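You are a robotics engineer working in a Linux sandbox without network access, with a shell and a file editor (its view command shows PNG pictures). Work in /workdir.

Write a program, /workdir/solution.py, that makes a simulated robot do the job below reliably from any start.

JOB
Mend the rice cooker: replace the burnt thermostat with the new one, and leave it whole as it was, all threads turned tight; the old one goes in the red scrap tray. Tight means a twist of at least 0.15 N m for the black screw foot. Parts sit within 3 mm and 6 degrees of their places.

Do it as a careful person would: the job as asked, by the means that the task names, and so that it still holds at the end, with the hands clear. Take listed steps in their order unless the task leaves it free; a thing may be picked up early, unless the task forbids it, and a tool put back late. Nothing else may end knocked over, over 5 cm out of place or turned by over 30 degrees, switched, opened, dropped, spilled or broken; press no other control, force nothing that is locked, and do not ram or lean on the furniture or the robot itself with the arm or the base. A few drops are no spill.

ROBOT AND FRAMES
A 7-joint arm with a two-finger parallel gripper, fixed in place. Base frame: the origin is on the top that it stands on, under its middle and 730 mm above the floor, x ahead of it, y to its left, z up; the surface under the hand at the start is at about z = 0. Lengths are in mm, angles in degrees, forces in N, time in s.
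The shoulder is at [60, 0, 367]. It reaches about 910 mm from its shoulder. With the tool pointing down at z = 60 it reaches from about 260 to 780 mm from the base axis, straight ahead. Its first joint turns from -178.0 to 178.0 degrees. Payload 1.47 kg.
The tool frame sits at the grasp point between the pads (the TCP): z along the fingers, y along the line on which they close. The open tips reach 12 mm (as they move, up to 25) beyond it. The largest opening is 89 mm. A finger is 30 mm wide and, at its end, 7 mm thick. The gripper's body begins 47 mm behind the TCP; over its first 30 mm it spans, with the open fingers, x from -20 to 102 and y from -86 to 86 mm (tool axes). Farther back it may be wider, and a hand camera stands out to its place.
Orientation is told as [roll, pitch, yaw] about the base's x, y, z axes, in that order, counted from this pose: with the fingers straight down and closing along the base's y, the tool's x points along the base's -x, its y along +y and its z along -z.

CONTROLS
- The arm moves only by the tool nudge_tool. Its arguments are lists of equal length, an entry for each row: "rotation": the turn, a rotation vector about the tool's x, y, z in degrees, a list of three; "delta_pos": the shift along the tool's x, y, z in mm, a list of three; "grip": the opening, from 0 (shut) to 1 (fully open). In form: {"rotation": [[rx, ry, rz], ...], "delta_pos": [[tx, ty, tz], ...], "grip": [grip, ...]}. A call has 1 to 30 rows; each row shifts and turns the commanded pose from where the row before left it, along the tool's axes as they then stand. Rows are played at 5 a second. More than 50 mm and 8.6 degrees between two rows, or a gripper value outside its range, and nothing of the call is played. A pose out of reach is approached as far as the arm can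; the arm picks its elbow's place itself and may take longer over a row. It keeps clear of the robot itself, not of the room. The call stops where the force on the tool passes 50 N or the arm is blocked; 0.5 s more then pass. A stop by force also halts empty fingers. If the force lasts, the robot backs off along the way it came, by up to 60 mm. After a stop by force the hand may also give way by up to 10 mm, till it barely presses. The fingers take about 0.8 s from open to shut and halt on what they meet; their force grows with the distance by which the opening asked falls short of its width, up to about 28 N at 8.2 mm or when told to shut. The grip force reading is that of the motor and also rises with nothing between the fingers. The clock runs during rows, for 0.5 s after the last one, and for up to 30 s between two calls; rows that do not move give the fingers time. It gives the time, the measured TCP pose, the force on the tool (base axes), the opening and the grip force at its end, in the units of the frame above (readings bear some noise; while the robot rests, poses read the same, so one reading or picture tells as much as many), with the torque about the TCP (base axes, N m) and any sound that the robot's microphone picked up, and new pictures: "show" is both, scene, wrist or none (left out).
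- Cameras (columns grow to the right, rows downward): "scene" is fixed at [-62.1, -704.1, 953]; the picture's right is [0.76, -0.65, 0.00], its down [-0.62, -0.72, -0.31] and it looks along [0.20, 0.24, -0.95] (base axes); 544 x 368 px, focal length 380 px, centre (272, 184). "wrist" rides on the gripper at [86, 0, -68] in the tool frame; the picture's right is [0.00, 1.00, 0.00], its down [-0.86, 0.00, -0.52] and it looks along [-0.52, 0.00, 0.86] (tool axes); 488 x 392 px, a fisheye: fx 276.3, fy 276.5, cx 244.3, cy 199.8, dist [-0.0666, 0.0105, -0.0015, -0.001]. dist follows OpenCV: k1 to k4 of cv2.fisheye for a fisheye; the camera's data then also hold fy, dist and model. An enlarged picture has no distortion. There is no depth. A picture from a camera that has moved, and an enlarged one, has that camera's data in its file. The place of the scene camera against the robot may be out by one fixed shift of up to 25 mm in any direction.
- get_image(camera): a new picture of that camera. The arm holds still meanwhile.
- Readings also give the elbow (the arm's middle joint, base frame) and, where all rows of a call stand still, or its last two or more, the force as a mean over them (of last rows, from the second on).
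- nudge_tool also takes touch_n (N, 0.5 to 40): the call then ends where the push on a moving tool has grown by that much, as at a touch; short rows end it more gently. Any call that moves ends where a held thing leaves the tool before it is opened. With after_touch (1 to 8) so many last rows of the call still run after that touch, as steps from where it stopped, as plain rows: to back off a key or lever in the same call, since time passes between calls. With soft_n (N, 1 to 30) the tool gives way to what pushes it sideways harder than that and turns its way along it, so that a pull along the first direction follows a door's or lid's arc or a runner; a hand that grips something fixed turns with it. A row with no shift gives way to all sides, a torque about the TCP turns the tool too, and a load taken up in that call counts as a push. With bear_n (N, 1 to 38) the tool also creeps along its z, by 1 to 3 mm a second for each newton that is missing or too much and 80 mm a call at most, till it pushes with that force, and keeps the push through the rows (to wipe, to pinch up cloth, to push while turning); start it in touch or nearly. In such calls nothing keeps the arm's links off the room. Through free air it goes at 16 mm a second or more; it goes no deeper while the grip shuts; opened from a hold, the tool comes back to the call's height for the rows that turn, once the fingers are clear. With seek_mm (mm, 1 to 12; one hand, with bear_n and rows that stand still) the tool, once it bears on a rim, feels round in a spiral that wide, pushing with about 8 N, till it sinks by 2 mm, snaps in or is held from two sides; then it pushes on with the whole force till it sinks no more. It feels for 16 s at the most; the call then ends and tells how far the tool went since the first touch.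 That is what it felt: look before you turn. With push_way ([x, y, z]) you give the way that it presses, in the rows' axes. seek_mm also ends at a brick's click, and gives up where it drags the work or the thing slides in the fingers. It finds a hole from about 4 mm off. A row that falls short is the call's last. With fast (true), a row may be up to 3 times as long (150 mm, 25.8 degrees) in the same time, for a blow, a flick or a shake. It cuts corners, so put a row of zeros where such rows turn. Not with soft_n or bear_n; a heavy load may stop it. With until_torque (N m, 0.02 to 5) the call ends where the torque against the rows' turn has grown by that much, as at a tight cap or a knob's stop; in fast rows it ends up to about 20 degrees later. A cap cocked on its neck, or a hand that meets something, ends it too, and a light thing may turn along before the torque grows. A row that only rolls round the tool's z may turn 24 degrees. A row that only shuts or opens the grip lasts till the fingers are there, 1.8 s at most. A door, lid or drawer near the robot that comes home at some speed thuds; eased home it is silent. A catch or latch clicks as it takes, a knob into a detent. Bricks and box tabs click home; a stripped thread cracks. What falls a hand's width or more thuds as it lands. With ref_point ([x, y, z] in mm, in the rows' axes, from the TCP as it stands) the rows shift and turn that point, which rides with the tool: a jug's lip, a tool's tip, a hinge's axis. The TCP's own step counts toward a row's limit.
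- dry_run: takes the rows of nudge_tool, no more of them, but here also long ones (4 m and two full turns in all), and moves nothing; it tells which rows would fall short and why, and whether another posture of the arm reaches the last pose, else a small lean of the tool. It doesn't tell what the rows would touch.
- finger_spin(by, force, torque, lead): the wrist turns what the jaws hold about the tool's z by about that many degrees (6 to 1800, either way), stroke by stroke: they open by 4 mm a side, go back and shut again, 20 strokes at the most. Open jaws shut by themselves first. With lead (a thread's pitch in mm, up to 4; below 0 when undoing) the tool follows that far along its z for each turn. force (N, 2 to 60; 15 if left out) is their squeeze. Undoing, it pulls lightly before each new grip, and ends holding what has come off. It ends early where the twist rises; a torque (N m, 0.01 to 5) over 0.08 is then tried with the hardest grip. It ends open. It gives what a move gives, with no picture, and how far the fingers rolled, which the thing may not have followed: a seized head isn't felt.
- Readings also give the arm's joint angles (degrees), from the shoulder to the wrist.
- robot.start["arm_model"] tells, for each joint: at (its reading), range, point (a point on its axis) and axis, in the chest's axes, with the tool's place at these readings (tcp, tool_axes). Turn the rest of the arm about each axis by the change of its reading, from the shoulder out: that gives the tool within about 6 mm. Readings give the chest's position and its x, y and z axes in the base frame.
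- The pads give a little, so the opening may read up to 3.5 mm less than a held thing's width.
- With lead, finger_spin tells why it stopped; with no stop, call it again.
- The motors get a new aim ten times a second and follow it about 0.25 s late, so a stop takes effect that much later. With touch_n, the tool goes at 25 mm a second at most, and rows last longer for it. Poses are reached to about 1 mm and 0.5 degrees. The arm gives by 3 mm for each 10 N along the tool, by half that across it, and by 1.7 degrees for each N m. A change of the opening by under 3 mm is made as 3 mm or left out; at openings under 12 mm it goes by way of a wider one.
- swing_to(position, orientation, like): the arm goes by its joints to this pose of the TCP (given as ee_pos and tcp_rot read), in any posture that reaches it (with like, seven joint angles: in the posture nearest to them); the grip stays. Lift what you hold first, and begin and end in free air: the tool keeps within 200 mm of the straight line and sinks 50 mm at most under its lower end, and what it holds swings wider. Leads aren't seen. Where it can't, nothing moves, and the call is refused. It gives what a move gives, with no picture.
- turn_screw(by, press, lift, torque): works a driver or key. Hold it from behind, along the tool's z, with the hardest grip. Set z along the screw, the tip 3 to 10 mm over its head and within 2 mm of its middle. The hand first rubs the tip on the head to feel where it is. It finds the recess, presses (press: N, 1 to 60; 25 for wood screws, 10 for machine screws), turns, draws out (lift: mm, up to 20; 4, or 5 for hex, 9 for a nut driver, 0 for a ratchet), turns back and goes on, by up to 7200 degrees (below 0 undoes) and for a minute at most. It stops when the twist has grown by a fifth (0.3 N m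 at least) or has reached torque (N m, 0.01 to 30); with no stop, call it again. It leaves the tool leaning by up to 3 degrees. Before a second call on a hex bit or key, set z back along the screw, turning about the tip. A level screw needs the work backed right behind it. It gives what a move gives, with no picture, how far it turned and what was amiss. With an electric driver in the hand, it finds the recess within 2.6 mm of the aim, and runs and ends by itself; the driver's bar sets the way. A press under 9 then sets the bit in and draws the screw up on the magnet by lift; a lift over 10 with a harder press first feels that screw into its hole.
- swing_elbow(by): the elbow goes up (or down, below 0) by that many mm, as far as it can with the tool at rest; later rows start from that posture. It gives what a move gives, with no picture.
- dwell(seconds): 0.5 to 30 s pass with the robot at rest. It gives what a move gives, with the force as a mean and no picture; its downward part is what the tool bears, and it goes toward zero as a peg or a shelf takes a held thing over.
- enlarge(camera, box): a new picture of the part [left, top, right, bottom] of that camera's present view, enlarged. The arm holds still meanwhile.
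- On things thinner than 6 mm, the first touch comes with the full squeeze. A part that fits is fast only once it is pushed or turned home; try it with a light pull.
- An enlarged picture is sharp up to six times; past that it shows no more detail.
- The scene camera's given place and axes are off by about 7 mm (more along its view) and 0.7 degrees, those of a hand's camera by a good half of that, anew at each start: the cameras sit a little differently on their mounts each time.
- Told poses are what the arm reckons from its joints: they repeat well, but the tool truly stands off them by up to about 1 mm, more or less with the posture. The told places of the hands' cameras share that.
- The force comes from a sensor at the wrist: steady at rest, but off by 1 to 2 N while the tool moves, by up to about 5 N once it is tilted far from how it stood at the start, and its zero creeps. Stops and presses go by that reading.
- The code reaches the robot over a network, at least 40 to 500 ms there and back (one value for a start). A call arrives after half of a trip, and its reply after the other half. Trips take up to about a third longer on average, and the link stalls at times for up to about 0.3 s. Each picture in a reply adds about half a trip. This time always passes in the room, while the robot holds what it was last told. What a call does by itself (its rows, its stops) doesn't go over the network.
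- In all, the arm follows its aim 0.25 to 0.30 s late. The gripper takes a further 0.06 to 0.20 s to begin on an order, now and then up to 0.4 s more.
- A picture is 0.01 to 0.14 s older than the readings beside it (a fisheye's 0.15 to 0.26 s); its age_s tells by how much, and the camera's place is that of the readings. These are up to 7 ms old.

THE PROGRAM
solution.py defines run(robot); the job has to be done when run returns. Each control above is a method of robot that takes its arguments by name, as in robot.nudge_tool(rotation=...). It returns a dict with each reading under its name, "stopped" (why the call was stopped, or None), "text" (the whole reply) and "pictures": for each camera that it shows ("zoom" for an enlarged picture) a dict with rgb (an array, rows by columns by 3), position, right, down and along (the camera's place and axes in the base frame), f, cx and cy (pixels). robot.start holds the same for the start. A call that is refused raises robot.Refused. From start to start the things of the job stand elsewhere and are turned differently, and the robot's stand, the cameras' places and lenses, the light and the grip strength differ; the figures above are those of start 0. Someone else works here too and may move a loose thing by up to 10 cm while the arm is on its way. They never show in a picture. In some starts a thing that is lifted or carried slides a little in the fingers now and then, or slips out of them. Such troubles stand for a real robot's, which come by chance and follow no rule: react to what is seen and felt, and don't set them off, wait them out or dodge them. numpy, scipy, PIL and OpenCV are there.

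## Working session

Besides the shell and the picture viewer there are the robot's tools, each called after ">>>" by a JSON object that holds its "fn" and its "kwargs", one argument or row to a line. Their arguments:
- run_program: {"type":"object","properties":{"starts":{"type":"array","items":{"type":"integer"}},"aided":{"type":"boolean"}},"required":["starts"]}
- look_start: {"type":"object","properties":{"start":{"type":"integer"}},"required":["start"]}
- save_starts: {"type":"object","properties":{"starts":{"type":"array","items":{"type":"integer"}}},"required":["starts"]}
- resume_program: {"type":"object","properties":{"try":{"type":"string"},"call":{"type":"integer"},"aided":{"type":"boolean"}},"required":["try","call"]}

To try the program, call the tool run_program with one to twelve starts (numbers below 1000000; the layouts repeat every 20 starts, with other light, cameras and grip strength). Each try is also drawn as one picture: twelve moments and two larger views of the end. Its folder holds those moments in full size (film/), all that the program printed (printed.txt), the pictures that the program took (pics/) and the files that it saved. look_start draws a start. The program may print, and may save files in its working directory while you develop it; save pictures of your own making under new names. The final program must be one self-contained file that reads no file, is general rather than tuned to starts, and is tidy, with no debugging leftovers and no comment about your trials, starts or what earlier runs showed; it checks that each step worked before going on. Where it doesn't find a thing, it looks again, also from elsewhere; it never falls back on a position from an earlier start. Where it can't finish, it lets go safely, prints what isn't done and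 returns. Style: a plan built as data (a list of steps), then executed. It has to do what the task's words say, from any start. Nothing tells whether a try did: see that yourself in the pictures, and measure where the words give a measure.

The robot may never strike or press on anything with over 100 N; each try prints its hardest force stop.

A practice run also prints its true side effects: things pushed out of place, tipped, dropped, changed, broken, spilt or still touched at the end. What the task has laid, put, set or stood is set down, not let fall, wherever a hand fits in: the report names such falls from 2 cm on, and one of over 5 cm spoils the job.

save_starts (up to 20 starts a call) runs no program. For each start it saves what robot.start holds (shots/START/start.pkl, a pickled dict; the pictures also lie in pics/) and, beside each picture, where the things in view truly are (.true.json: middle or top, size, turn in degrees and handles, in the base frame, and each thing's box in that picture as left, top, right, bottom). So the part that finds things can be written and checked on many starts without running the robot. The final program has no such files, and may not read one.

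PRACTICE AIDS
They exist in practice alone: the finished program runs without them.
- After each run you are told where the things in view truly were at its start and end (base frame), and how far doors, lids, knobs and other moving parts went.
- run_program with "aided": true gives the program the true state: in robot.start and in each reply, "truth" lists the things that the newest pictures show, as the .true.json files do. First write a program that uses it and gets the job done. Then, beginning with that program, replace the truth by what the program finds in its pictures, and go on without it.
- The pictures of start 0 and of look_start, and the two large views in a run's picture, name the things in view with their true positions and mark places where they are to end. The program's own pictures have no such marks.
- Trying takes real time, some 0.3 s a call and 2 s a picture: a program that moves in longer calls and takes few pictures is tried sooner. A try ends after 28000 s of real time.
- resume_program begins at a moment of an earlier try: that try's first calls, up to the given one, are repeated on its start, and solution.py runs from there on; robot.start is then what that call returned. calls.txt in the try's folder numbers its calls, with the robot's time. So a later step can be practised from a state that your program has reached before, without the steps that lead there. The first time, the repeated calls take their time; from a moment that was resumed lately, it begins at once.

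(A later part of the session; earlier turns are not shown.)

View /tmp/m.png

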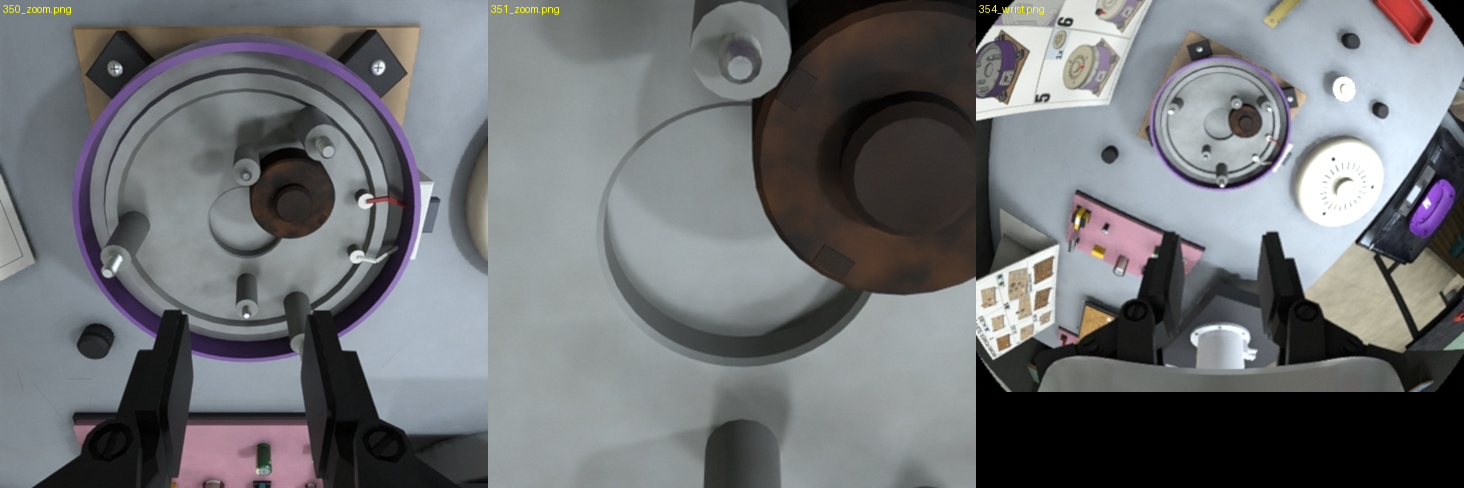

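```bash
cd /workdir && wc -l src/* && cat src/00_head.py src/25_shapes.py
```

```text
   67 src/00_head.py
  145 src/10_view.py
  200 src/20_fit.py
  152 src/25_shapes.py
  260 src/30_arm.py
   56 src/40_bench.py
  712 src/50_job.py
 1592 total
"""Replaces the burnt thermostat of an upturned rice cooker. Lengths are in mm, angles in degrees, forces in N.

The hand camera is first calibrated on the vent slots of the base shell. Every part is then found by fitting its
edges to a fresh picture, set down by touch, and looked at again before the next step of PLAN begins.
"""
import contextlib
import itertools
import math
from collections import namedtuple
from dataclasses import dataclass, replace

import cv2
import numpy as np
from scipy import ndimage
from scipy.optimize import least_squares
from scipy.spatial.transform import Rotation

PLAN = [
    ("survey", "bench"),
    ("take_off", "foot 1"),
    ("take_off", "foot 2"),
    ("take_off", "foot 3"),
    ("take_off", "shell"),
    ("take_off", "bridge"),
    ("take_off", "spring"),
    ("scrap", "burnt thermostat"),
    ("put_in", "new thermostat"),
    ("put_in", "spring"),
    ("clip_on", "bridge"),
    ("put_in", "shell"),
    ("screw_on", "foot 1"),
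    ("screw_on", "foot 2"),
    ("screw_on", "foot 3"),
    ("scrap", "burnt thermostat"),
]
ATTEMPTS = 7

# The robot.
SHOULDER = np.array([60.0, 0.0, 367.0])
ARM_LENGTH = 632.0      # shoulder to wrist, short of a full stretch
WRIST_OFFSET = 76.0     # from the wrist's bend to the tool's axis
WRIST_TO_TCP = 247.0
NEAREST = 215.0         # least distance of the TCP from the first joint's axis
STAND_HALF_WIDTH = 170.0
ROLL_RANGE = 155.0
STROKE_END = 143.0      # wrist roll at either end of a screwing stroke
FULL_OPENING = 88.7
FISHEYE_RADIUS = 262
MOUNT_PLAY = np.array([4, 4, 4, 0.5, 0.5, 0.5])
STIFFNESS = 3.3         # N for each mm that the arm gives along the tool
TRAVEL_HEIGHT = 180.0
SWING_HEIGHT = 260.0
SURVEY_HEIGHT = 330.0
BACKWARD_TILT = -30.0   # as far as the hand can lean at the table with its camera beneath

# The cooker, upside down in its cradle, and the tray.
THERMOSTAT_SEAT = 64.0
SPRING_SEAT = 86.0
BRIDGE_SEAT = 99.0
SHELL_SEAT = 89.0
FOOT_SEAT = 112.0
STUD_CIRCLE = 60.0
CLEAR_OF_COOKER = 150.0
THREAD_PITCH = 1.0
SEATING_PLAY = 1.8
TIGHT = 0.27            # N m
TRAY_FLOOR = 4.0


# ---------------------------------------------------------------- the parts

SLIDING = np.array([3, 3, 0, 0, 0, 4])
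LOOSE = np.array([1.5, 1.5, 3, 3, 3, 3])
IN_FINGERS = np.array([0.6, 0.6, 2, 0.7, 1.5, 2])

# Upright columns (x, y, radius, top) that cover the cooker, its clamps and their plate.
CRADLE = ([(0, 0, 88, 112), (0, 0, 75, 131), (-76, 0, 34, 80)]
          + [(x, y, 21, 30) for x in (-72, 72) for y in (-69, 69)]
          + [(x, y, 14, 6) for x in (-91, 91) for y in np.linspace(-82, 82, 9)]
          + [(x, y, 14, 6) for x in np.linspace(-68, 68, 7) for y in (-82, 82)])
STUDS = [STUD_CIRCLE * heading(k)[:2] for k in (0, 120, 240)]
SLOTS = [oblong(34, 48, -1, 1, 23, 1, yaw, spacing=4.5) for yaw in range(0, 360, 15)]
KNOB = (0, 0, 20.5, 23, 37)
FEET = [(x, y, 13.2, 22, 39) for x, y in STUDS]
VENTS = Shape(SLOTS, drums=[KNOB] + [(x, y, 15.5, 22, 48) for x, y in STUDS])
CLOSED_SHELL = Shape(SLOTS + [ring(13.4, z, 1, stud, 24) for stud in STUDS for z in (23.3, 38.8)], drums=[KNOB] + FEET)
OPEN_COOKER = Shape([ring(86.1, -1, count=60), ring(83, -1, count=60)] + [ring(7, 20.2, 0, stud, 20) for stud in STUDS],
                    drums=[(x, y, 3, 20, 33) for x, y in STUDS])


@dataclass(frozen=True, eq=False)
class Kind:
    """A sort of part in one way of resting. Its frame is level and lies under its middle, on what bears it."""
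    shape: Shape
    radius: float
    height: float
    period: float = 0           # the turn after which it looks the same; 0 for a round one
    redness: tuple = (-9, 9)    # bounds on how much redder than the table it is ...
    patches: tuple = ((0, 0, 0),)   # ... at these points
    width: float = 0            # across the fingers
    opening: float = 0
    grip_height: float = 0      # of the TCP
    entry: float = 0            # how far over its seat it first meets the cooker
    stop: float = 0             # how far over its seat it comes to rest before it is turned or pressed home
    window: float = 180         # how far from the bridge's line the hand may face inside the cooker
    share: float = 0.5          # of its edges that a picture has to bear out
    doubt: float = 0            # how much better than the upright shape a picture has to bear this one out
    righting: float = 0         # if it is overturned: the hand's tilt at which it is let go to tip it up ...
    handle: float = 0           # ... and how far from its middle it is gripped for that
    nudge: float = 0            # if it stands on edge: how far a finger has to push it toward +y to fall upright


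FOOT = Kind(Shape([ring(13.4, 0.4, 1), ring(13.4, 15.8), ring(10.5, 19)],
                  drums=[(0, 0, 13.2, 0, 15.8), (0, 0, 10.3, 0, 19)], flanks=[(13.4, 0, 16, 1)]),
            radius=14, height=19, width=27.5, opening=38, grip_height=27.5, entry=11, stop=6, share=0.66)
SHELL = Kind(Shape(SLOTS + [ring(3.75, 23, 0, stud, 20) for stud in STUDS], drums=[KNOB]),
             radius=87, height=37, period=120, width=39.5, opening=56, grip_height=49, entry=13, share=0.6)
BRIDGE = Kind(Shape([oblong(-46, 46, -9, 9, 2), ring(3, 2, 0, (36, 0), 12), ring(3, 2, 0, (-36, 0), 12)]
                    + [line((-32 * k, -y * k, 9), (32 * k, -y * k, 9), y < 9) for y in (7.7, 9) for k in (-1, 1)],
                    boxes=[((-32, -9, 0), (32, -7.7, 9)), ((-32, 7.7, 0), (32, 9, 9))]),
              radius=47, height=9, period=180, patches=((-20, 0, 2), (0, 0, 2), (20, 0, 2)),
              redness=(0.3, 9), width=18.2, opening=32, grip_height=26, entry=8, stop=1, share=0.62)
SPRING = Kind(Shape([ring(11.6, 0.5), ring(10.4, 10.9)] + [ring(11.8, z) for z in (2.5, 4.3, 6.1, 7.9, 10.6)],
                    drums=[(0, 0, 11.4, 0, 10.2)], flanks=[(11.8, 1, 10.5, 0)]),
              radius=12.5, height=12, width=25, opening=38, grip_height=26.5, entry=6, window=21, share=0.55)
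TABS = [oblong(15.5, 19, -2.5, 2.5, 22, 0, yaw, spacing=1.7) for yaw in range(0, 360, 90)]
THERMOSTAT = Kind(Shape([ring(20, 20.8), ring(19, 22), ring(9, 22, count=24), ring(7.5, 27, count=24)] + TABS,
                        drums=[(0, 0, 19.8, 0, 20.8), (0, 0, 8.8, 22, 25.5)], flanks=[(20, 6, 21, 0)]),
                  radius=20, height=27, period=90, patches=tuple(at(13 * heading(k), 22) for k in range(0, 360, 30)),
                  redness=(-9, 0.2), width=39.8, opening=51, grip_height=34, entry=7, window=21)
BURNT_THERMOSTAT = replace(THERMOSTAT, redness=(0.2, 9))
TRAY = Kind(Shape([line(a, b) for x, y, z in ((55, 42.5, 24), (55, 42.5, 1)) for a, b in
                   (((-45, -y, z), (45, -y, z)), ((-45, y, z), (45, y, z)),
                    ((-x, -32, z), (-x, 32, z)), ((x, -32, z), (x, 32, z)))],
                  boxes=[((-54.5, -42, 0), (54.5, 42, 23.5))]),
            radius=66, height=25, period=180, redness=(0.45, 9),
            patches=tuple((x, y, 20) for x in (-45, 0, 45) for y in (-32, 32)), share=0.4)


def overturned(kind, shape, **changes):
    return replace(kind, shape=shape, **{"redness": (-9, 9), "doubt": 0.1, **changes})


def lying(kind, shape, middle, **changes):
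    """A round part on its side, with its top toward +x; `middle` is the height of its widest stretch."""
    return overturned(kind, shape.tipped("y", 90, (-middle, 0, kind.width / 2)), height=kind.width, period=360,
                      radius=math.hypot(kind.radius, middle), righting=55, **changes)


def inverted(kind, shape, period=0, righting=55, handle=0):
    return overturned(kind, shape.tipped("y", 180, (0, 0, kind.height)), period=period, righting=righting, handle=handle)


FALLEN_FOOT = Shape([ring(13.4, 0), ring(13.4, 15.8), ring(10.5, 19), ring(4.2, 0, -1, count=24)],
                    drums=FOOT.shape.drums, flanks=FOOT.shape.flanks)
FALLEN_THERMOSTAT = Shape([ring(18.8, 0), ring(20, 1.2), ring(20, 20.8), ring(9, 22, count=24), ring(7.5, 27, count=24)],
                          drums=[(0, 0, 18.6, 0, 22), (0, 0, 19.8, 1.2, 20.8), (0, 0, 7.3, 22, 27)],
                          flanks=[(20, 1, 21, 0)])
FALLEN_BRIDGE = Shape([oblong(-46, 46, -9, 9, 0), ring(3, 0, 0, (36, 0), 12), ring(3, 0, 0, (-36, 0), 12)]
                      + [line((-32, y, 9), (32, y, 9)) for y in (-9, 9)]
                      + [line((x, y, 2), (x, y, 9)) for x in (-32, 32) for y in (-9, 9)]
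                      + [line((x, y, 2), (1.44 * x, y, 2)) for x in (-32, 32) for y in (-9, 9)],
                      boxes=[((-46, -8.9, 0), (46, 8.9, 2)), *BRIDGE.shape.boxes])
OVERTURNED = {
    FOOT: [lying(FOOT, FALLEN_FOOT, 8), inverted(FOOT, FALLEN_FOOT)],
    SPRING: [lying(SPRING, SPRING.shape, 6, doubt=0.04)],
    BRIDGE: [inverted(BRIDGE, FALLEN_BRIDGE, period=180, righting=78, handle=24),
             overturned(BRIDGE, FALLEN_BRIDGE.tipped("x", 90, (0, 4.5, 9)), height=18, period=360, width=9,
                        grip_height=37, nudge=24)],
    THERMOSTAT: [lying(THERMOSTAT, FALLEN_THERMOSTAT, 11), inverted(THERMOSTAT, FALLEN_THERMOSTAT)]}
OVERTURNED[BURNT_THERMOSTAT] = OVERTURNED[THERMOSTAT]


class Part:
    """A thing, how and where it was last seen, and where it sits in the cooker's frame."""

    def __init__(self, kind, seat=None):
        self.sort, self.kind, self.seat = kind, kind, seat
        self.pose = None

    @property
    def on_bench(self):
        return self.pose is not None and self.pose.place[2] < 30

    def columns(self):
        """Upright columns (x, y, radius, top) that cover it."""
        if self.kind is TRAY:
            rows = [(x, y, 2, 25) for x, y in oblong(-53.5, 53.5, -41, 41, 0, spacing=5)[:, :2]]
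        elif self.sort is BRIDGE:
            rows = [(x, 0, 10, 9) for x in range(-40, 41, 10)]
        elif self.kind is SHELL:
            rows = [(0, 0, 87, 23), (0, 0, 20, 37)]
        else:
            rows = [(0, 0, self.kind.radius, self.kind.height)]
        return [(*self.pose.carry([x, y, 0])[:2], radius, self.pose.place[2] + top) for x, y, radius, top in rows]


def hole_contrast(pose, view):
    """How much darker than their surroundings a picture is where a loose shell's three holes should be."""
    tones = [sample(view.tone, view.project(pose.carry([at(stud, 23), *ring(6.5, 23, 0, stud, 8)[:, :3]]))).mean(-1)
             for stud in STUDS]
    return sum(max(0, tone[1:].min() - tone[0]) for tone in tones)


def best_fit(kind, guess, spread, view):
    """The level pose near the guess that a picture best bears out, and the share of edges that it does."""
    def refine(start):
        return fit(kind.shape, start, [view], SLIDING * [1, 1, 1, 1, 1, kind.period > 0], (2, 1, 0.6))

    step = math.degrees(2.5 / min(kind.radius, 50))
    yaws = guess.yaw + np.arange(0, kind.period or step, step)
    starts = search(kind.shape, view, plane(guess.place, spread, 1.5, guess.place[2]), yaws)
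    pose, share = max(map(refine, starts), key=lambda result: result[1], default=(guess, 0))
    if kind is SPRING:
        pose, share = max((refine(pose.moved(1.2 * heading(k))) for k in range(0, 360, 60)), key=lambda result: result[1])
    if kind is SHELL:
        phases = [pose @ upright((0, 0), 0, yaw) for yaw in range(0, 120, 15)]
        pose, share = refine(max(phases, key=lambda phase: hole_contrast(phase, view)))
    return upright(pose.place, pose.place[2], guess.yaw + wrap(pose.yaw - guess.yaw, kind.period or 1)), share
```

```bash
cd /workdir && sed -n 1,420p src/50_job.py
```

```text
# ---------------------------------------------------------------- the job


class Job:
    """The steps of PLAN. Each one begins by looking, so it can be tried again whatever went wrong."""

    def __init__(self, robot):
        self.robot, self.arm, self.bench = robot, Arm(robot), Bench()
        self.cooker = None      # the pose that the shell has when it is on
        self.ways = (0, 120, 240)   # how far round from that the inside of the cooker may lie
        self.carried = None
        self.hold = None        # the pose of the gripped part in the tool frame
        self.kept = {}          # spots kept free for the large parts
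        self.snags = []         # spots that looked free and weren't
        self.attempt = 0
        self.parts = {f"foot {k + 1}": Part(FOOT, upright(stud, FOOT_SEAT - SHELL_SEAT)) for k, stud in enumerate(STUDS)}
        self.parts.update({
            "shell": Part(SHELL, upright((0, 0), 0)),
            "bridge": Part(BRIDGE, upright((0, 0), BRIDGE_SEAT - SHELL_SEAT, 90)),
            "spring": Part(SPRING, upright((0, 0), SPRING_SEAT - SHELL_SEAT, 90)),
            "burnt thermostat": Part(BURNT_THERMOSTAT, upright((0, 0), THERMOSTAT_SEAT - SHELL_SEAT, 90)),
            "new thermostat": Part(THERMOSTAT, upright((0, 0), THERMOSTAT_SEAT - SHELL_SEAT, 90)),
            "tray": Part(TRAY)})
        self.shell, self.bridge, self.tray = (self.parts[name] for name in ("shell", "bridge", "tray"))

    def seat(self, part):
        return self.cooker @ part.seat

    # ------------------------------------------------------------ seeing

    def matches(self, kind, pose, share, view):
        """Whether a fit is good enough, lies inside the picture and has the kind's colour."""
        uv = view.project(pose.carry(kind.patches))
        red = redness(np.median(sample(view.smooth, uv), axis=0)) - self.bench.tint
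        return share > kind.share and view.inside(uv).mean() > 0.8 and kind.redness[0] < red < kind.redness[1]

    def sight(self, part, guess, spread):
        """Takes a close picture; tells whether the part rests near the guess, and notes how."""
        view = self.arm.look_at(guess.carry([0, 0, part.kind.height / 2]), min(part.kind.radius, 65) + spread + 5)
        fits = [(kind, *best_fit(kind, guess, spread, view)) for kind in [part.sort, *OVERTURNED.get(part.sort, ())]]
        kind, pose, share = max(fits, key=lambda result: result[2] - result[0].doubt)
        if not self.matches(kind, pose, share, view):
            return False
        part.kind, part.pose = kind, pose
        return True

    def scan(self, part, view):
        """Looks for a part all over the table that a wide picture shows."""
        kind, step = part.sort, 3.0 if part.sort.radius < 60 else 4.0
        grid = plane(view.place, 1.5 * view.place[2], step, 0)
        table, middle = bare_table(view), view.project(grid + [0, 0, kind.height / 2])
        off = np.linalg.norm(plane((0, 0), step * round((kind.radius + 45) / step), step, 0), axis=-1)
        collar = ((off > kind.radius + 25) & (off < kind.radius + 45)).astype(np.float32)
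        bare_round = cv2.filter2D(sample(table, view.project(grid)).astype(np.float32), -1, collar / collar.sum())
        could_be = view.sees(middle) & (sample(table, middle) == 0) & (bare_round > 0.15)
        could_be[could_be] = gap_to(grid[could_be], self.columns(part)) > 0
        likely = 0.2 + bare_round
        if part.pose is not None:
            could_be &= self.bench.on_top(grid)
            likely *= 1 + 0.5 * np.exp(-np.linalg.norm(grid - at(part.pose.place, 0), axis=-1) / 150)
        if kind is TRAY:
            could_be &= redness(sample(view.smooth, middle)) - self.bench.tint > TRAY.redness[0]
        yaws = np.arange(0, kind.period, 5) if kind.period > 90 else [0]
        return any(self.sight(part, upright(guess.place, 0, (part.pose or guess).yaw), 12)
                   for guess in search(kind.shape, view, grid, yaws, could_be * likely, 4))

    def lookouts(self, near):
        """High stances over that place, over the cooker and all round it."""
        ring_round = [self.cooker.place + 260 * heading(bearing(self.cooker.place) + k) for k in (90, -90, 45, -45, 0)]
        for k, xy in enumerate([near, self.cooker.place] + ring_round):
            out = np.array(xy[:2]) - SHOULDER[:2]
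            xy = SHOULDER[:2] + out * np.clip(np.linalg.norm(out), 300, 600) / np.linalg.norm(out)
            rolls = sorted((0, 120, -120) if k < 2 else (90, -90), key=lambda roll: abs(roll - self.arm.roll))
            yield from (Stance(at(xy, SURVEY_HEIGHT), bearing(xy) - roll) for roll in rolls)

    def hunt(self, part):
        """Finds a part that isn't where it was."""
        for stance in self.lookouts(part.pose.place if part.pose else self.cooker.place):
            self.arm.travel(stance)
            view = self.arm.look()
            self.bench.add(view)
            if self.scan(part, view):
                return
        raise Trouble("it is nowhere to be seen")

    def measure_cooker(self):
        """The arm's own errors change with its posture, so the cooker is measured from where the hand works."""
        view = self.arm.look_at(self.cooker.carry([0, 0, 15]), 90)
        pose, share = max((fit(shape, self.cooker, [view], SLIDING * 0.5) for shape in (VENTS, OPEN_COOKER)),
                          key=lambda result: result[1])
        if share > 0.6:
            self.cooker = pose

    def over_cooker(self, part):
        """Stands over the part's seat, turned as the part is gripped."""
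        seat = self.seat(part)
        if part.kind is FOOT:
            stance = Stance(at(seat.place, 190), bearing(seat.place) - np.clip(self.arm.roll, -110, 110))
        else:
            faces = self.seat(self.bridge).yaw + np.array([0, 180])
            stance = min((Stance(at(seat.place, 190), face) for face in faces), key=lambda s: abs(wrist_roll(s)))
        self.arm.travel(stance)
        self.measure_cooker()

    def in_cooker(self, part):
        """Looks at a part's seat from over it; returns its pose if it is on or near the seat, else None."""
        kind, seat = part.sort, self.seat(part)
        view = self.arm.look_at(seat.carry([0, 0, kind.height / 2]), min(kind.radius, 65) + 14)
        freedom = {FOOT: np.array([0.4, 0.4, 3, 0, 0, 0]), SHELL: LOOSE}.get(kind, LOOSE * [0.6, 0.6, 0.5, 0.5, 0.5, kind.period > 0])
        yaws = range(0, 90, 10) if kind.shape is THERMOSTAT.shape else [0]
        starts = [seat @ upright((0, 0), 0, yaw) for yaw in yaws]
        fits = [fit(kind.shape, start, [view], freedom, (1.5, 1, 0.6)) for start in starts]
        pose, share = max(fits, key=lambda result: result[1])
        for lift in np.arange(3, kind.entry + 4, 3):
            other, other_share = fit(kind.shape, upright(seat.place, seat.place[2] + lift, pose.yaw), [view], freedom)
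            if other_share > share + 0.08:
                pose, share = other, other_share
        return pose if self.matches(kind, pose, share, view) else None

    def seated(self, part):
        """Looks whether the part sits in its place, and notes where it is if it is about there."""
        self.over_cooker(part)
        pose = self.in_cooker(part)
        if pose is None:
            return False
        part.kind, part.pose, seat = part.sort, pose, self.seat(part)
        return apart(pose.place, seat.place) < 2.6 and abs(pose.place[2] - seat.place[2]) < 2.2 and pose.lean < 4.5

    def find(self, part):
        """Looks at a part's seat and, if it isn't there, all over the bench."""
        self.over_cooker(part)
        pose = self.in_cooker(part)
        if pose:
            part.kind, part.pose = part.sort, pose
        else:
            self.hunt(part)

    def locate(self, part):
        """Ends over the part, with its pose freshly seen."""
        if not part.on_bench:
            self.find(part)
            if not part.on_bench:
                return
        for _ in range(4):
            stance, before = self.grasp_stance(part), part.pose
            self.arm.jaws(part.kind.opening)
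            self.arm.travel(stance._replace(place=stance.place + [0, 0, 60]))
            if self.sight(part, before, 15):
                if apart(part.pose.place, before.place) < 10:
                    return
            elif not self.scan(part, self.arm.look()):
                self.hunt(part)
        raise Trouble("it can't be made out from close by")

    def check_hold(self):
        """Measures how the carried part now lies in the fingers."""
        kind, tool = self.carried.kind, self.arm.tool
        guess = tool @ self.hold
        view = self.arm.look_at(guess.carry([0, 0, kind.height / 2]), min(kind.radius, 60) + 10)
        freedom = IN_FINGERS * [1, 1, 1, 1, 1, kind.period > 0]
        fits = [fit(kind.shape, guess.moved([0, 0, -slide]), [view], freedom, (2, 1, 0.6), tool.axes)
                for slide in np.arange(0, 13, 2.5)]
        pose, share = max(fits, key=lambda result: result[1] - 0.01 * np.linalg.norm(result[0].place - guess.place))
        if share > 0.7 * kind.share:
            self.hold = tool.inverse() @ pose

    # ------------------------------------------------------------ choosing where the hand goes

    def columns(self, without):
        frames = [self.cooker @ upright((0, 0), 0, yaw) for yaw in self.ways]
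        rows = [(*frame.carry([x, y, 0])[:2], radius, top) for frame in frames for x, y, radius, top in CRADLE]
        return rows + [row for part in self.parts.values() if part is not without and part.on_bench
                       for row in part.columns()]

    def clearance(self, stance, points, columns):
        """How well those points of the hand keep off known and unknown things; -inf where they would hit."""
        hand = stance.place + points @ attitude(stance.face, stance.tilt).T
        gap = gap_to(hand, columns).min()
        return min(3 * gap, self.bench.room(hand).min() + 15, 45) if gap > -1 else -math.inf

    def easiest(self, stances, part, bonus=lambda stance: 0):
        """Of the stances in reach, the one that best keeps the hand clear and turns it least; None if there's none."""
        points, columns = hand_points(part.kind.opening), self.columns(part)

        def merit(stance):
            roll = wrist_roll(stance)
            effort = 0.02 * abs(roll - self.arm.roll) + 0.1 * max(0, abs(roll) - 110) + 0.8 * abs(stance.tilt)
            return self.clearance(stance, points, columns) - effort + bonus(stance)

        best = max(filter(reachable, stances), key=merit, default=None)
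        return best if best and merit(best) > -math.inf else None

    def grasps(self, part, tilt):
        kind, pose = part.kind, part.pose
        cos, sin = math.cos(math.radians(tilt)), math.sin(math.radians(tilt))
        height = max(kind.grip_height, fingertip(kind.width) * cos + 15 * abs(sin) + 2.5)
        for yaw in range(0, 360, 180 if kind.period >= 180 else 10):
            yield Stance(pose.place - 12 * sin * heading(pose.yaw + yaw) + [0, 0, height], pose.yaw + yaw, tilt)

    def seatings(self, part, hold):
        """The stances in reach that put a part, held like that, into its seat."""
        seat, line_up = self.seat(part), self.seat(self.bridge).yaw
        step = {FOOT: 5, THERMOSTAT: 90, SPRING: 180}.get(part.kind, 360)
        stances = [placing(hold, seat @ upright((0, 0), 0, yaw)) for yaw in range(0, 360, step)]
        return [stance for stance in stances if reachable(stance) and abs(stance.tilt) < 9
                and abs(wrap(stance.face - line_up, 180)) <= part.kind.window]

    def grasp_stance(self, part):
        """How to grip a part on the bench: if it can be, so that the same grip puts it into its seat."""
        stances = [stance for tilt in (0, 12, 18, 24, 30, 36, 42, -15, -28) for stance in self.grasps(part, tilt)]
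        stance = self.easiest(stances, part, lambda stance: 20 * (
            stance.tilt == 0 and bool(self.seatings(part, holding(stance, part.pose)))))
        if stance is None:
            raise Trouble("the hand can't get at it")
        return stance

    def free_spot(self, part):
        """The bare place nearest the cooker with room for the part and the hand. The large parts choose first."""
        radius, grid, taken = part.kind.radius, plane(self.cooker.place, 550, 10, 0), self.columns(part) + self.snags
        for large in (self.shell, self.bridge):
            if large.sort.radius > part.sort.radius and not large.on_bench:
                if large not in self.kept:
                    self.kept[large] = self.free_spot(large)
                taken.append((*self.kept[large], large.sort.radius, 9))
        reach = np.linalg.norm(grid - at(SHOULDER, 0), axis=-1)
        way = np.linalg.norm(grid - at(self.cooker.place, 0), axis=-1)
        route = np.min([self.bench.room(grid + k * (at(self.cooker.place, 0) - grid)) for k in np.arange(0, 1, 0.1)], 0)
        margins = [  # what there is, the least that will do, and what is ample
            (gap_to(grid, taken) - radius, 10, {SHELL: 25, BRIDGE: 30}.get(part.sort, 45)),
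            (self.bench.room(grid), radius + 8, max(radius + 20, 90)),
            (route, 45, 90), (way, 160, 200), (reach, 245, 275), (-reach, -680, -640)]
        ease = np.min([(value - least) / (ample - least) for value, least, ample in margins], 0)
        best = np.unravel_index(np.argmax(400 * np.minimum(ease, 1) - way), way.shape)
        if ease[best] < 0:
            raise Trouble("there is no room to set it down")
        return grid[best][:2]

    def turning_place(self, part):
        """Where and which way an overturned part has to lie for the hand to have the most room to tip it up."""
        hands, columns = [hand_points(part.kind.opening, wrist) for wrist in (False, True)], self.columns(part)
        grid = plane(self.cooker.place, 400, 25, 0).reshape(-1, 3)
        reach = np.linalg.norm(grid - at(SHOULDER, 0), axis=-1)
        room = np.minimum(gap_to(grid, columns + self.snags), self.bench.room(grid)) - part.kind.radius
        places = [upright(spot, 0, bearing(spot) + aside) for spot in grid[(reach > 300) & (reach < 600) & (room > 20)]
                  for aside in (-110, -90, -70, 70, 90, 110)]

        def merit(place):
            clear = min(self.clearance(stance, hand, columns) for stance, hand in zip(tipping(part.kind, place), hands))
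            return clear - 0.02 * apart(place.place, self.cooker.place)

        best = max(places, key=merit, default=None)
        if best is None or merit(best) < -60:
            raise Trouble("there is no room to turn it over")
        return best

    # ------------------------------------------------------------ handling

    def straddle(self, part, stance):
        """Comes down round a part with the fingers open."""
        arm, kind = self.arm, part.kind
        arm.jaws(kind.opening)
        if abs(wrap(stance.face - arm.stance.face)) > 12 or apart(stance.place, arm.aim.place) > 15:
            arm.go(stance._replace(place=at(stance.place, arm.aim.place[2])))
        overlap = kind.height + fingertip(kind.opening) - kind.grip_height
        arm.settle(stance._replace(place=stance.place + [0, 0, overlap + 3]))
        if arm.lower(stance.place[2], pace=4) and arm.tool.place[2] > stance.place[2] + 2.5:
            raise Trouble("the fingers met something on the way down")

    def grip(self, part, stance):
        self.straddle(part, stance)
        self.arm.clasp(part.kind.width)
        self.hold = self.arm.tool.inverse() @ part.pose
        self.hold.place[1] = 0

    def pick(self, part):
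        """Takes a part that has just been seen, and lifts it free."""
        arm, kind, pose = self.arm, part.kind, part.pose
        if part.on_bench:
            self.grip(part, self.grasp_stance(part))
        else:
            face = arm.stance.face
            if kind is FOOT:
                face = bearing(pose.place) - STROKE_END
            elif kind is BRIDGE:
                face = pose.yaw + 180 * round((face - pose.yaw) / 180)
            self.grip(part, Stance(pose.place + [0, 0, kind.grip_height], face))
            if kind is FOOT:
                self.unscrew(part)
            if arm.shift([0, 0, 16], pace=1.5 if kind is BRIDGE else 4):
                raise Trouble("it doesn't come off")
        self.carried = part

    def carry(self, stance, above):
        """Brings the carried part over the place of a stance and looks at how it is held."""
        height = max(TRAVEL_HEIGHT, CLEAR_OF_COOKER + np.linalg.norm(self.hold.place))
        self.arm.travel(stance._replace(place=stance.place + [0, 0, above]), height)
        self.check_hold()

    def release(self, opening=None):
        part, self.carried = self.carried, None
        pose = self.arm.tool @ self.hold
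        self.arm.jaws(opening or part.kind.opening)
        return pose

    def set_down(self, stance):
        """Lowers the carried part until it stands; tells whether it got down to where it should."""
        self.arm.go(stance._replace(place=at(stance.place, self.arm.aim.place[2])), wait=1)
        if not self.arm.lower(stance.place[2] + 4, pace=5) and not self.arm.lower(stance.place[2] - 9):
            raise Trouble("it meets nothing to stand on")
        return self.arm.tool.place[2] < stance.place[2] + 7.5

    def put_down(self, spot, yaws):
        """Sets the carried part down there, at the easiest of these yaws; tells whether the spot was free."""
        part = self.carried
        stance = self.easiest([placing(self.hold, upright(spot, 0, yaw)) for yaw in yaws], part)
        if stance:
            target = upright(spot, 0, (Pose(stance.place, attitude(*stance[1:])) @ self.hold).yaw)
            self.carry(stance, 35)
            if self.set_down(placing(self.hold, target)):
                pose = self.release()
                part.pose = upright(pose.place, 0, pose.yaw)
                return True
        self.snags.append((*spot[:2], 35, 9))
        return False

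    def park(self):
        """Sets the carried part down on a free spot."""
        if not any(self.put_down(self.free_spot(self.carried), range(0, 360, 10)) for _ in range(3)):
            raise Trouble("every spot that looked free was taken")

    def turn_over(self, part):
        """Takes an overturned part a step on: to a place with room, and there a quarter turn toward upright."""
        arm, kind, place = self.arm, part.kind, self.turning_place(part)
        askew = wrap(part.pose.yaw - place.yaw, kind.period or 1)
        if apart(part.pose.place, place.place) > 20 or abs(askew) > 15:
            self.pick(part)
            if not self.put_down(place.place, place.yaw + np.arange(0, 360, kind.period or 10)):
                self.park()
            return
        first, last = tipping(kind, upright(part.pose.place, 0, place.yaw + askew))
        self.grip(part, first)
        self.carried = part
        arm.travel(last._replace(place=last.place + [0, 0, 15]), last.place[2] + 45)
        if not arm.lower(last.place[2] - 20, pace=3):
            raise Trouble("it meets nothing to stand on")
        arm.shift([0, 0, 1.5])
        self.release()
        arm.rest(5)

    def make_room(self, part):
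        """Takes away the loose parts that lie close by this one."""
        for other in self.parts.values():
            if other not in (part, self.tray) and other.on_bench:
                if gap_to(np.array(part.columns())[:, :3] * [1, 1, 0], other.columns()).min() < 35:
                    self.locate(other)
                    self.pick(other)
                    self.park()

    def fetch(self, part):
        """Ends with the part in the fingers, held so that it can go into its seat, and over that seat."""
        for _ in range(7):
            self.locate(part)
            if part.kind.nudge:
                self.straddle(part, self.grasp_stance(part))
                self.arm.shift(part.kind.nudge * heading(part.pose.yaw + 90), pace=2, wait=2)
            elif part.kind.righting:
                self.turn_over(part)
            else:
                self.pick(part)
                if self.seatings(part, self.hold):
                    self.carry(self.seating(part), part.kind.entry + 22)
                    if self.seatings(part, self.hold):
                        return
                self.park()
        raise Trouble("it can't be gripped as its seat needs it")

    def seating(self, part):
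        best_roll, stances = -STROKE_END if part.kind is FOOT else 0, self.seatings(part, self.hold)
        if not stances:
            raise Trouble("it has turned in the fingers")
        return min(stances, key=lambda stance: abs(wrist_roll(stance) - best_roll))

    def short_of_seat(self, part):
        return (self.arm.tool @ self.hold).place[2] - self.seat(part).place[2] - part.kind.stop

    def insert(self, part):
        """Lowers the carried part into its seat, feeling about if it stops short."""
        arm = self.arm
        for _ in range(3):
            if part.kind is not SHELL:
                self.measure_cooker()
            stance = self.seating(part)
            arm.settle(stance._replace(place=stance.place + [0, 0, part.kind.entry + 3]))
            if not arm.lower(stance.place[2] - 7):
                raise Trouble("it meets no seat")
            for remedy in (self.check_hold, arm.seek, self.check_hold):
                if self.short_of_seat(part) > SEATING_PLAY:
                    remedy()
            if self.short_of_seat(part) <= SEATING_PLAY:
                return
            arm.shift([0, 0, 25], pace=5, wait=1)
            self.check_hold()
        raise Trouble("it doesn't go into its seat")

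    # ------------------------------------------------------------ threads

    def threaded(self):
        """Tries the gripped foot with a light pull."""
        arm, start, height = self.arm, self.arm.aim, self.arm.tool.place[2]
        for _ in range(5):
            arm.shift([0, 0, 2.0], wait=2)
            if arm.push < -3.5:
                arm.play([start])
                return True
            if arm.tool.place[2] > height + 2.2:
                break
        return False
```

```bash
cd /workdir && sed -n 420,720p src/50_job.py
```

```text
    def fresh_grip(self, foot, roll):
        """Opens, rolls the wrist back to that angle and shuts again, level with the foot."""
        arm = self.arm
        arm.jaws(FOOT.opening)
        arm.spin(roll - arm.roll, arm.tool.place[2] - foot.pose.place[2] - FOOT.grip_height)
        arm.clasp(FOOT.width)

    def stroke(self, foot, roll, **options):
        """Turns the gripped foot until the wrist has that angle, following the thread."""
        arm, before = self.arm, self.arm.roll
        left = max(0.0, foot.pose.place[2] - FOOT_SEAT)
        ended = arm.spin(roll - before, min(left, (roll - before) / 360 * THREAD_PITCH), **options)
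        turned = (arm.roll if ended else roll) - before
        foot.pose = foot.pose.moved([0, 0, -min(left, turned / 360 * THREAD_PITCH)])
        return ended

    def unscrew(self, foot):
        for _ in range(16):
            if self.stroke(foot, -STROKE_END):
                raise Trouble("the foot is stuck")
            if not self.threaded():
                return
            self.fresh_grip(foot, STROKE_END)
        raise Trouble("the foot doesn't come off its thread")

    def start_thread(self, foot):
        """Sets the carried foot on its stud and turns it. It isn't let go before the thread holds it."""
        for _ in range(3):
            self.insert(foot)
            foot.pose = self.seat(foot).moved([0, 0, FOOT.stop])
            self.arm.shift([0, 0, -1.0])
            self.stroke(foot, STROKE_END, until_torque=0.15)
            if self.threaded():
                self.carried = None
                return
            self.arm.shift([0, 0, 25], pace=5, wait=1)
            self.check_hold()
        raise Trouble("the thread doesn't take")

    def screw_home(self, foot):
        """Turns the gripped foot down its stud until it is tight, slowly near the end."""
        for _ in range(30):
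            if self.arm.roll > STROKE_END - 60:
                self.fresh_grip(foot, -STROKE_END)
            pace = 23.9 if foot.pose.place[2] > FOOT_SEAT + 1.4 else 9.6
            if self.stroke(foot, STROKE_END, pace=pace, until_torque=0.14) and self.tighten():
                return
        raise Trouble("the foot doesn't get tight")

    def tighten(self):
        """Goes on in small turns while the twist builds up; tells whether it got tight."""
        twists = [self.arm.now["wrist_torque"][2]]
        for _ in range(18):
            if self.arm.roll > ROLL_RANGE:
                return False
            self.arm.spin(3.5)
            twists.append(self.arm.now["wrist_torque"][2])
            if np.mean(twists[-2:]) > TIGHT:
                return True
            if len(twists) > 4 and max(twists[-4:]) < 0.08:
                return False
        return np.mean(sorted(twists)[-4:]) > 0.75 * TIGHT

    # ------------------------------------------------------------ the steps

    def cooker_guess(self):
        """Roughly where the cooker is: from the first pictures, else by looking round from high up."""
        views = [View(self.robot.start["pictures"]["scene"]), self.arm.view(self.robot.start["pictures"]["wrist"])]
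        if self.attempt < 2:
            found = sorted((guess for view in views for guess in cooker_guesses(view)), key=lambda guess: -guess[0])
            if found and found[0][0] > 0.58 - 0.1 * self.attempt:
                return found[0]
        first = bearing(self.robot.start["ee_pos"])
        for swing in (0, 35, 70, -35, -70, 105, -105):
            if abs(first + swing) < 150:
                self.arm.travel(Stance(at(SHOULDER + 430 * heading(first + swing), SURVEY_HEIGHT + 40), first + swing))
                found = cooker_guesses(self.arm.look())
                if found and found[0][0] > 0.55:
                    return found[0]
        raise Trouble("the cooker is nowhere to be seen")

    def survey(self, _):
        """Finds the cooker, calibrates the hand camera on it, maps the table and finds the tray and the new part."""
        arm, (_, xy, yaw) = self.arm, self.cooker_guess()
        guess, wide, close, poses = upright(xy, SHELL_SEAT, yaw), [], [], []
        rolls = np.array([120, 0, -120]) * (1 if arm.roll > 0 else -1)
        for height, roll in [(SURVEY_HEIGHT, roll) for roll in rolls] + [(190, roll) for roll in rolls[::-1]]:
            face, high = bearing(xy) - roll, height == SURVEY_HEIGHT
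            arm.travel(Stance(at(guess.place, height) + 20 * high * heading(face), face))
            if high:
                wide.append(arm.look())
            view = arm.look_at(guess.carry([0, 0, 23]), 115 if high else 85)
            starts = search(CLOSED_SHELL, view, plane(guess.place, 18 if poses else 48, 1.5, SHELL_SEAT),
                            guess.yaw + np.arange(-12, 12.1, 2))
            fits = [fit(CLOSED_SHELL, start, [view], [3, 3, 6, 0, 0, 3]) for start in starts]
            pose, share = max(fits, key=lambda result: result[1], default=(guess, 0))
            if share > 0.55:
                close.append(view)
                poses.append(pose)
                guess = upright(np.mean([pose.place for pose in poses], 0), SHELL_SEAT, pose.yaw)
            elif not poses:
                raise Trouble("the cooker isn't where it seemed to be")
        mount, cooker, share = calibrate(VENTS, poses, close)
        if len(poses) < 4 or share < 0.7:
            raise Trouble("the hand camera can't be calibrated")
        arm.mount, self.cooker = mount, cooker
        for view in wide:
            view.remount(mount)
            self.bench.add(view)
        self.bench.know(cooker.place, 142)
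        for part in (self.tray, self.parts["new thermostat"]):
            self.hunt(part)
            self.bench.know(part.pose.place, part.kind.radius + 22)

    def line_up_with_bridge(self):
        """The shell looks the same three ways round; the bridge tells which way the inside lies."""
        self.over_cooker(self.bridge)
        view = self.arm.look_at(self.seat(self.bridge).place, 60)
        yaw = max(self.ways, key=lambda yaw: fit(
            BRIDGE.shape, self.cooker @ upright((0, 0), 0, yaw) @ self.bridge.seat, [view], SLIDING * 0.5)[1])
        self.ways = (yaw,)
        for part in self.parts.values():
            if part.sort in (BRIDGE, SPRING, THERMOSTAT, BURNT_THERMOSTAT):
                part.seat = upright((0, 0), 0, yaw) @ part.seat

    def take_off(self, part):
        if part is self.bridge and len(self.ways) > 1:
            self.line_up_with_bridge()
        if not part.on_bench:
            self.find(part)
        if not part.on_bench:
            self.pick(part)
            self.park()

    def in_tray(self, part):
        x, y, z = self.tray.pose.inverse().carry(part.pose.place)
        return abs(x) < 40 and abs(y) < 28 and z < 10

    def look_at_tray(self):
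        """Stands over the tray, wherever it now is."""
        for _ in range(3):
            centre = at(self.tray.pose.place, TRAVEL_HEIGHT + 10)
            stance = self.easiest([Stance(centre + back * heading(face), face, tilt) for face in range(0, 360, 15)
                                   for back, tilt in ((-25, 0), (-55, 0), (-110, 20), (-160, 35))], self.tray)
            if stance:
                self.arm.travel(stance)
                if self.sight(self.tray, self.tray.pose, 15):
                    return
            self.hunt(self.tray)
        raise Trouble("the tray can't be made out")

    def lies_in_tray(self, part):
        self.look_at_tray()
        return self.sight(part, self.tray.pose.moved([0, 0, TRAY_FLOOR]), 39) and self.in_tray(part)

    def scrap(self, part):
        if part.pose is not None and self.lies_in_tray(part):
            return
        self.locate(part)
        self.pick(part)
        self.look_at_tray()
        self.check_hold()
        options = []
        for along, yaw in itertools.product((0, -14, 14), range(0, 360, 10)):
            level = placing(self.hold, self.tray.pose @ upright((along, 0), TRAY_FLOOR, yaw))
            for lean in range(0, 40, 5):
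                axes, rim = attitude(level.face, level.tilt + lean), part.kind.radius * math.sin(math.radians(lean))
                middle = self.tray.pose.carry([along, 0, TRAY_FLOOR + rim])
                options.append(Stance(middle - axes @ self.hold.place, level.face, level.tilt + lean))
        stance = self.easiest(options, part)
        if stance is None:
            raise Trouble("the tray is out of reach")
        self.arm.travel(stance._replace(place=stance.place + [0, 0, 40]))
        if not self.set_down(stance):
            raise Trouble("it doesn't get down into the tray")
        part.pose = upright(self.release(part.kind.width + 8).place, TRAY_FLOOR)
        if not self.lies_in_tray(part):
            raise Trouble("it isn't seen in the tray")

    def put_in(self, part):
        if self.seated(part):
            return
        self.fetch(part)
        self.insert(part)
        part.pose = self.release()
        if not self.seated(part):
            raise Trouble("it doesn't sit in its place")

    def press_home(self):
        """Pushes down harder and harder; tells whether there was a click."""
        arm = self.arm
        for _ in range(16):
            if "snap" in arm.heard or arm.push > 38 or arm.shift([0, 0, -1.2], wait=1):
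                break
        arm.unload()
        return "snap" in arm.heard

    def clip_on(self, part):
        """Presses the bridge on while holding it; if it slides in the pads first, with the fingertips on its flanges."""
        arm = self.arm
        self.fetch(part)
        arm.heard = ""
        self.insert(part)
        clicked = self.press_home()
        part.pose = self.release()
        if not clicked:
            arm.shift([0, 0, 22])
            arm.jaws(9)
            clicked = arm.lower(BRIDGE_SEAT + fingertip(9)) and self.press_home()
        if not clicked:
            raise Trouble("it didn't click")
        if not self.seated(part):
            raise Trouble("it doesn't sit in its place")

    def screw_on(self, foot):
        self.over_cooker(foot)
        pose = self.in_cooker(foot)
        if pose:
            foot.kind, foot.pose = FOOT, pose
            self.grip(foot, Stance(pose.place + [0, 0, FOOT.grip_height], bearing(pose.place) + STROKE_END))
        else:
            self.fetch(foot)
            self.start_thread(foot)
        self.screw_home(foot)
        self.arm.jaws(FOOT.opening)
        if not self.seated(foot):
            self.take_off(foot)
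            raise Trouble("it went tight before it was down")

    def recover(self):
        """Frees the hand: what it carries is set down, what is fast is let go."""
        arm = self.arm
        try:
            if self.carried and arm.held:
                self.park()
        except Trouble as trouble:
            print(f"  setting it down: {trouble}")
        if self.carried and not arm.held:
            lost = arm.tool @ self.hold
            self.carried.kind, self.carried.pose = self.carried.sort, upright(lost.place, TRAVEL_HEIGHT, lost.yaw)
        elif self.carried:
            arm.lower(20, pace=4)
        self.carried = None
        arm.unload()
        arm.jaws(max(arm.opening, arm.now["grip_width"] + 9))
        arm.shift([0, 0, max(1, TRAVEL_HEIGHT - arm.aim.place[2])])

    def do(self, action, name):
        """Carries out one step; tells whether it is done."""
        part = self.parts.get(name)
        for self.attempt in range(ATTEMPTS):
            try:
                if self.attempt > 1 and part and part.on_bench:
                    self.make_room(part)
                getattr(self, action)(part)
                return True
            except (Trouble, self.robot.Refused) as trouble:
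                print(f"{action} {name}: {trouble}")
                self.recover()
        return False


def holding(stance, pose):
    """The pose that a part has in the tool frame when it is gripped from that stance."""
    return Pose(stance.place, attitude(stance.face, stance.tilt)).inverse() @ pose


def placing(hold, pose):
    """The stance that brings a part, held like that, to the pose."""
    face, tilt = face_and_tilt(pose.axes @ hold.axes.T)
    tilt = tilt if abs(tilt) > 1.5 else 0.0
    return Stance(pose.place - attitude(face, tilt) @ hold.place, face, tilt)


def tipping(kind, place):
    """The stances in which an overturned part at that place is gripped, and let go a quarter turn nearer to upright."""
    def stance(tilt, height):
        tips = place.carry([kind.handle, 0, height])
        return Stance(tips - fingertip(kind.width) * attitude(place.yaw, tilt)[:, 2], place.yaw, tilt)

    return stance(BACKWARD_TILT, 10), stance(kind.righting, kind.radius + kind.handle)


def run(robot):
    job = Job(robot)
    for number, (action, name) in enumerate(PLAN):
        if not job.do(action, name):
            print("Not done:", "; ".join(f"{action} {name}" for action, name in PLAN[number:]))
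            break
    else:
        print("The rice cooker is mended.")
    job.arm.shift([0, 0, max(1, SURVEY_HEIGHT - job.arm.aim.place[2])])
```

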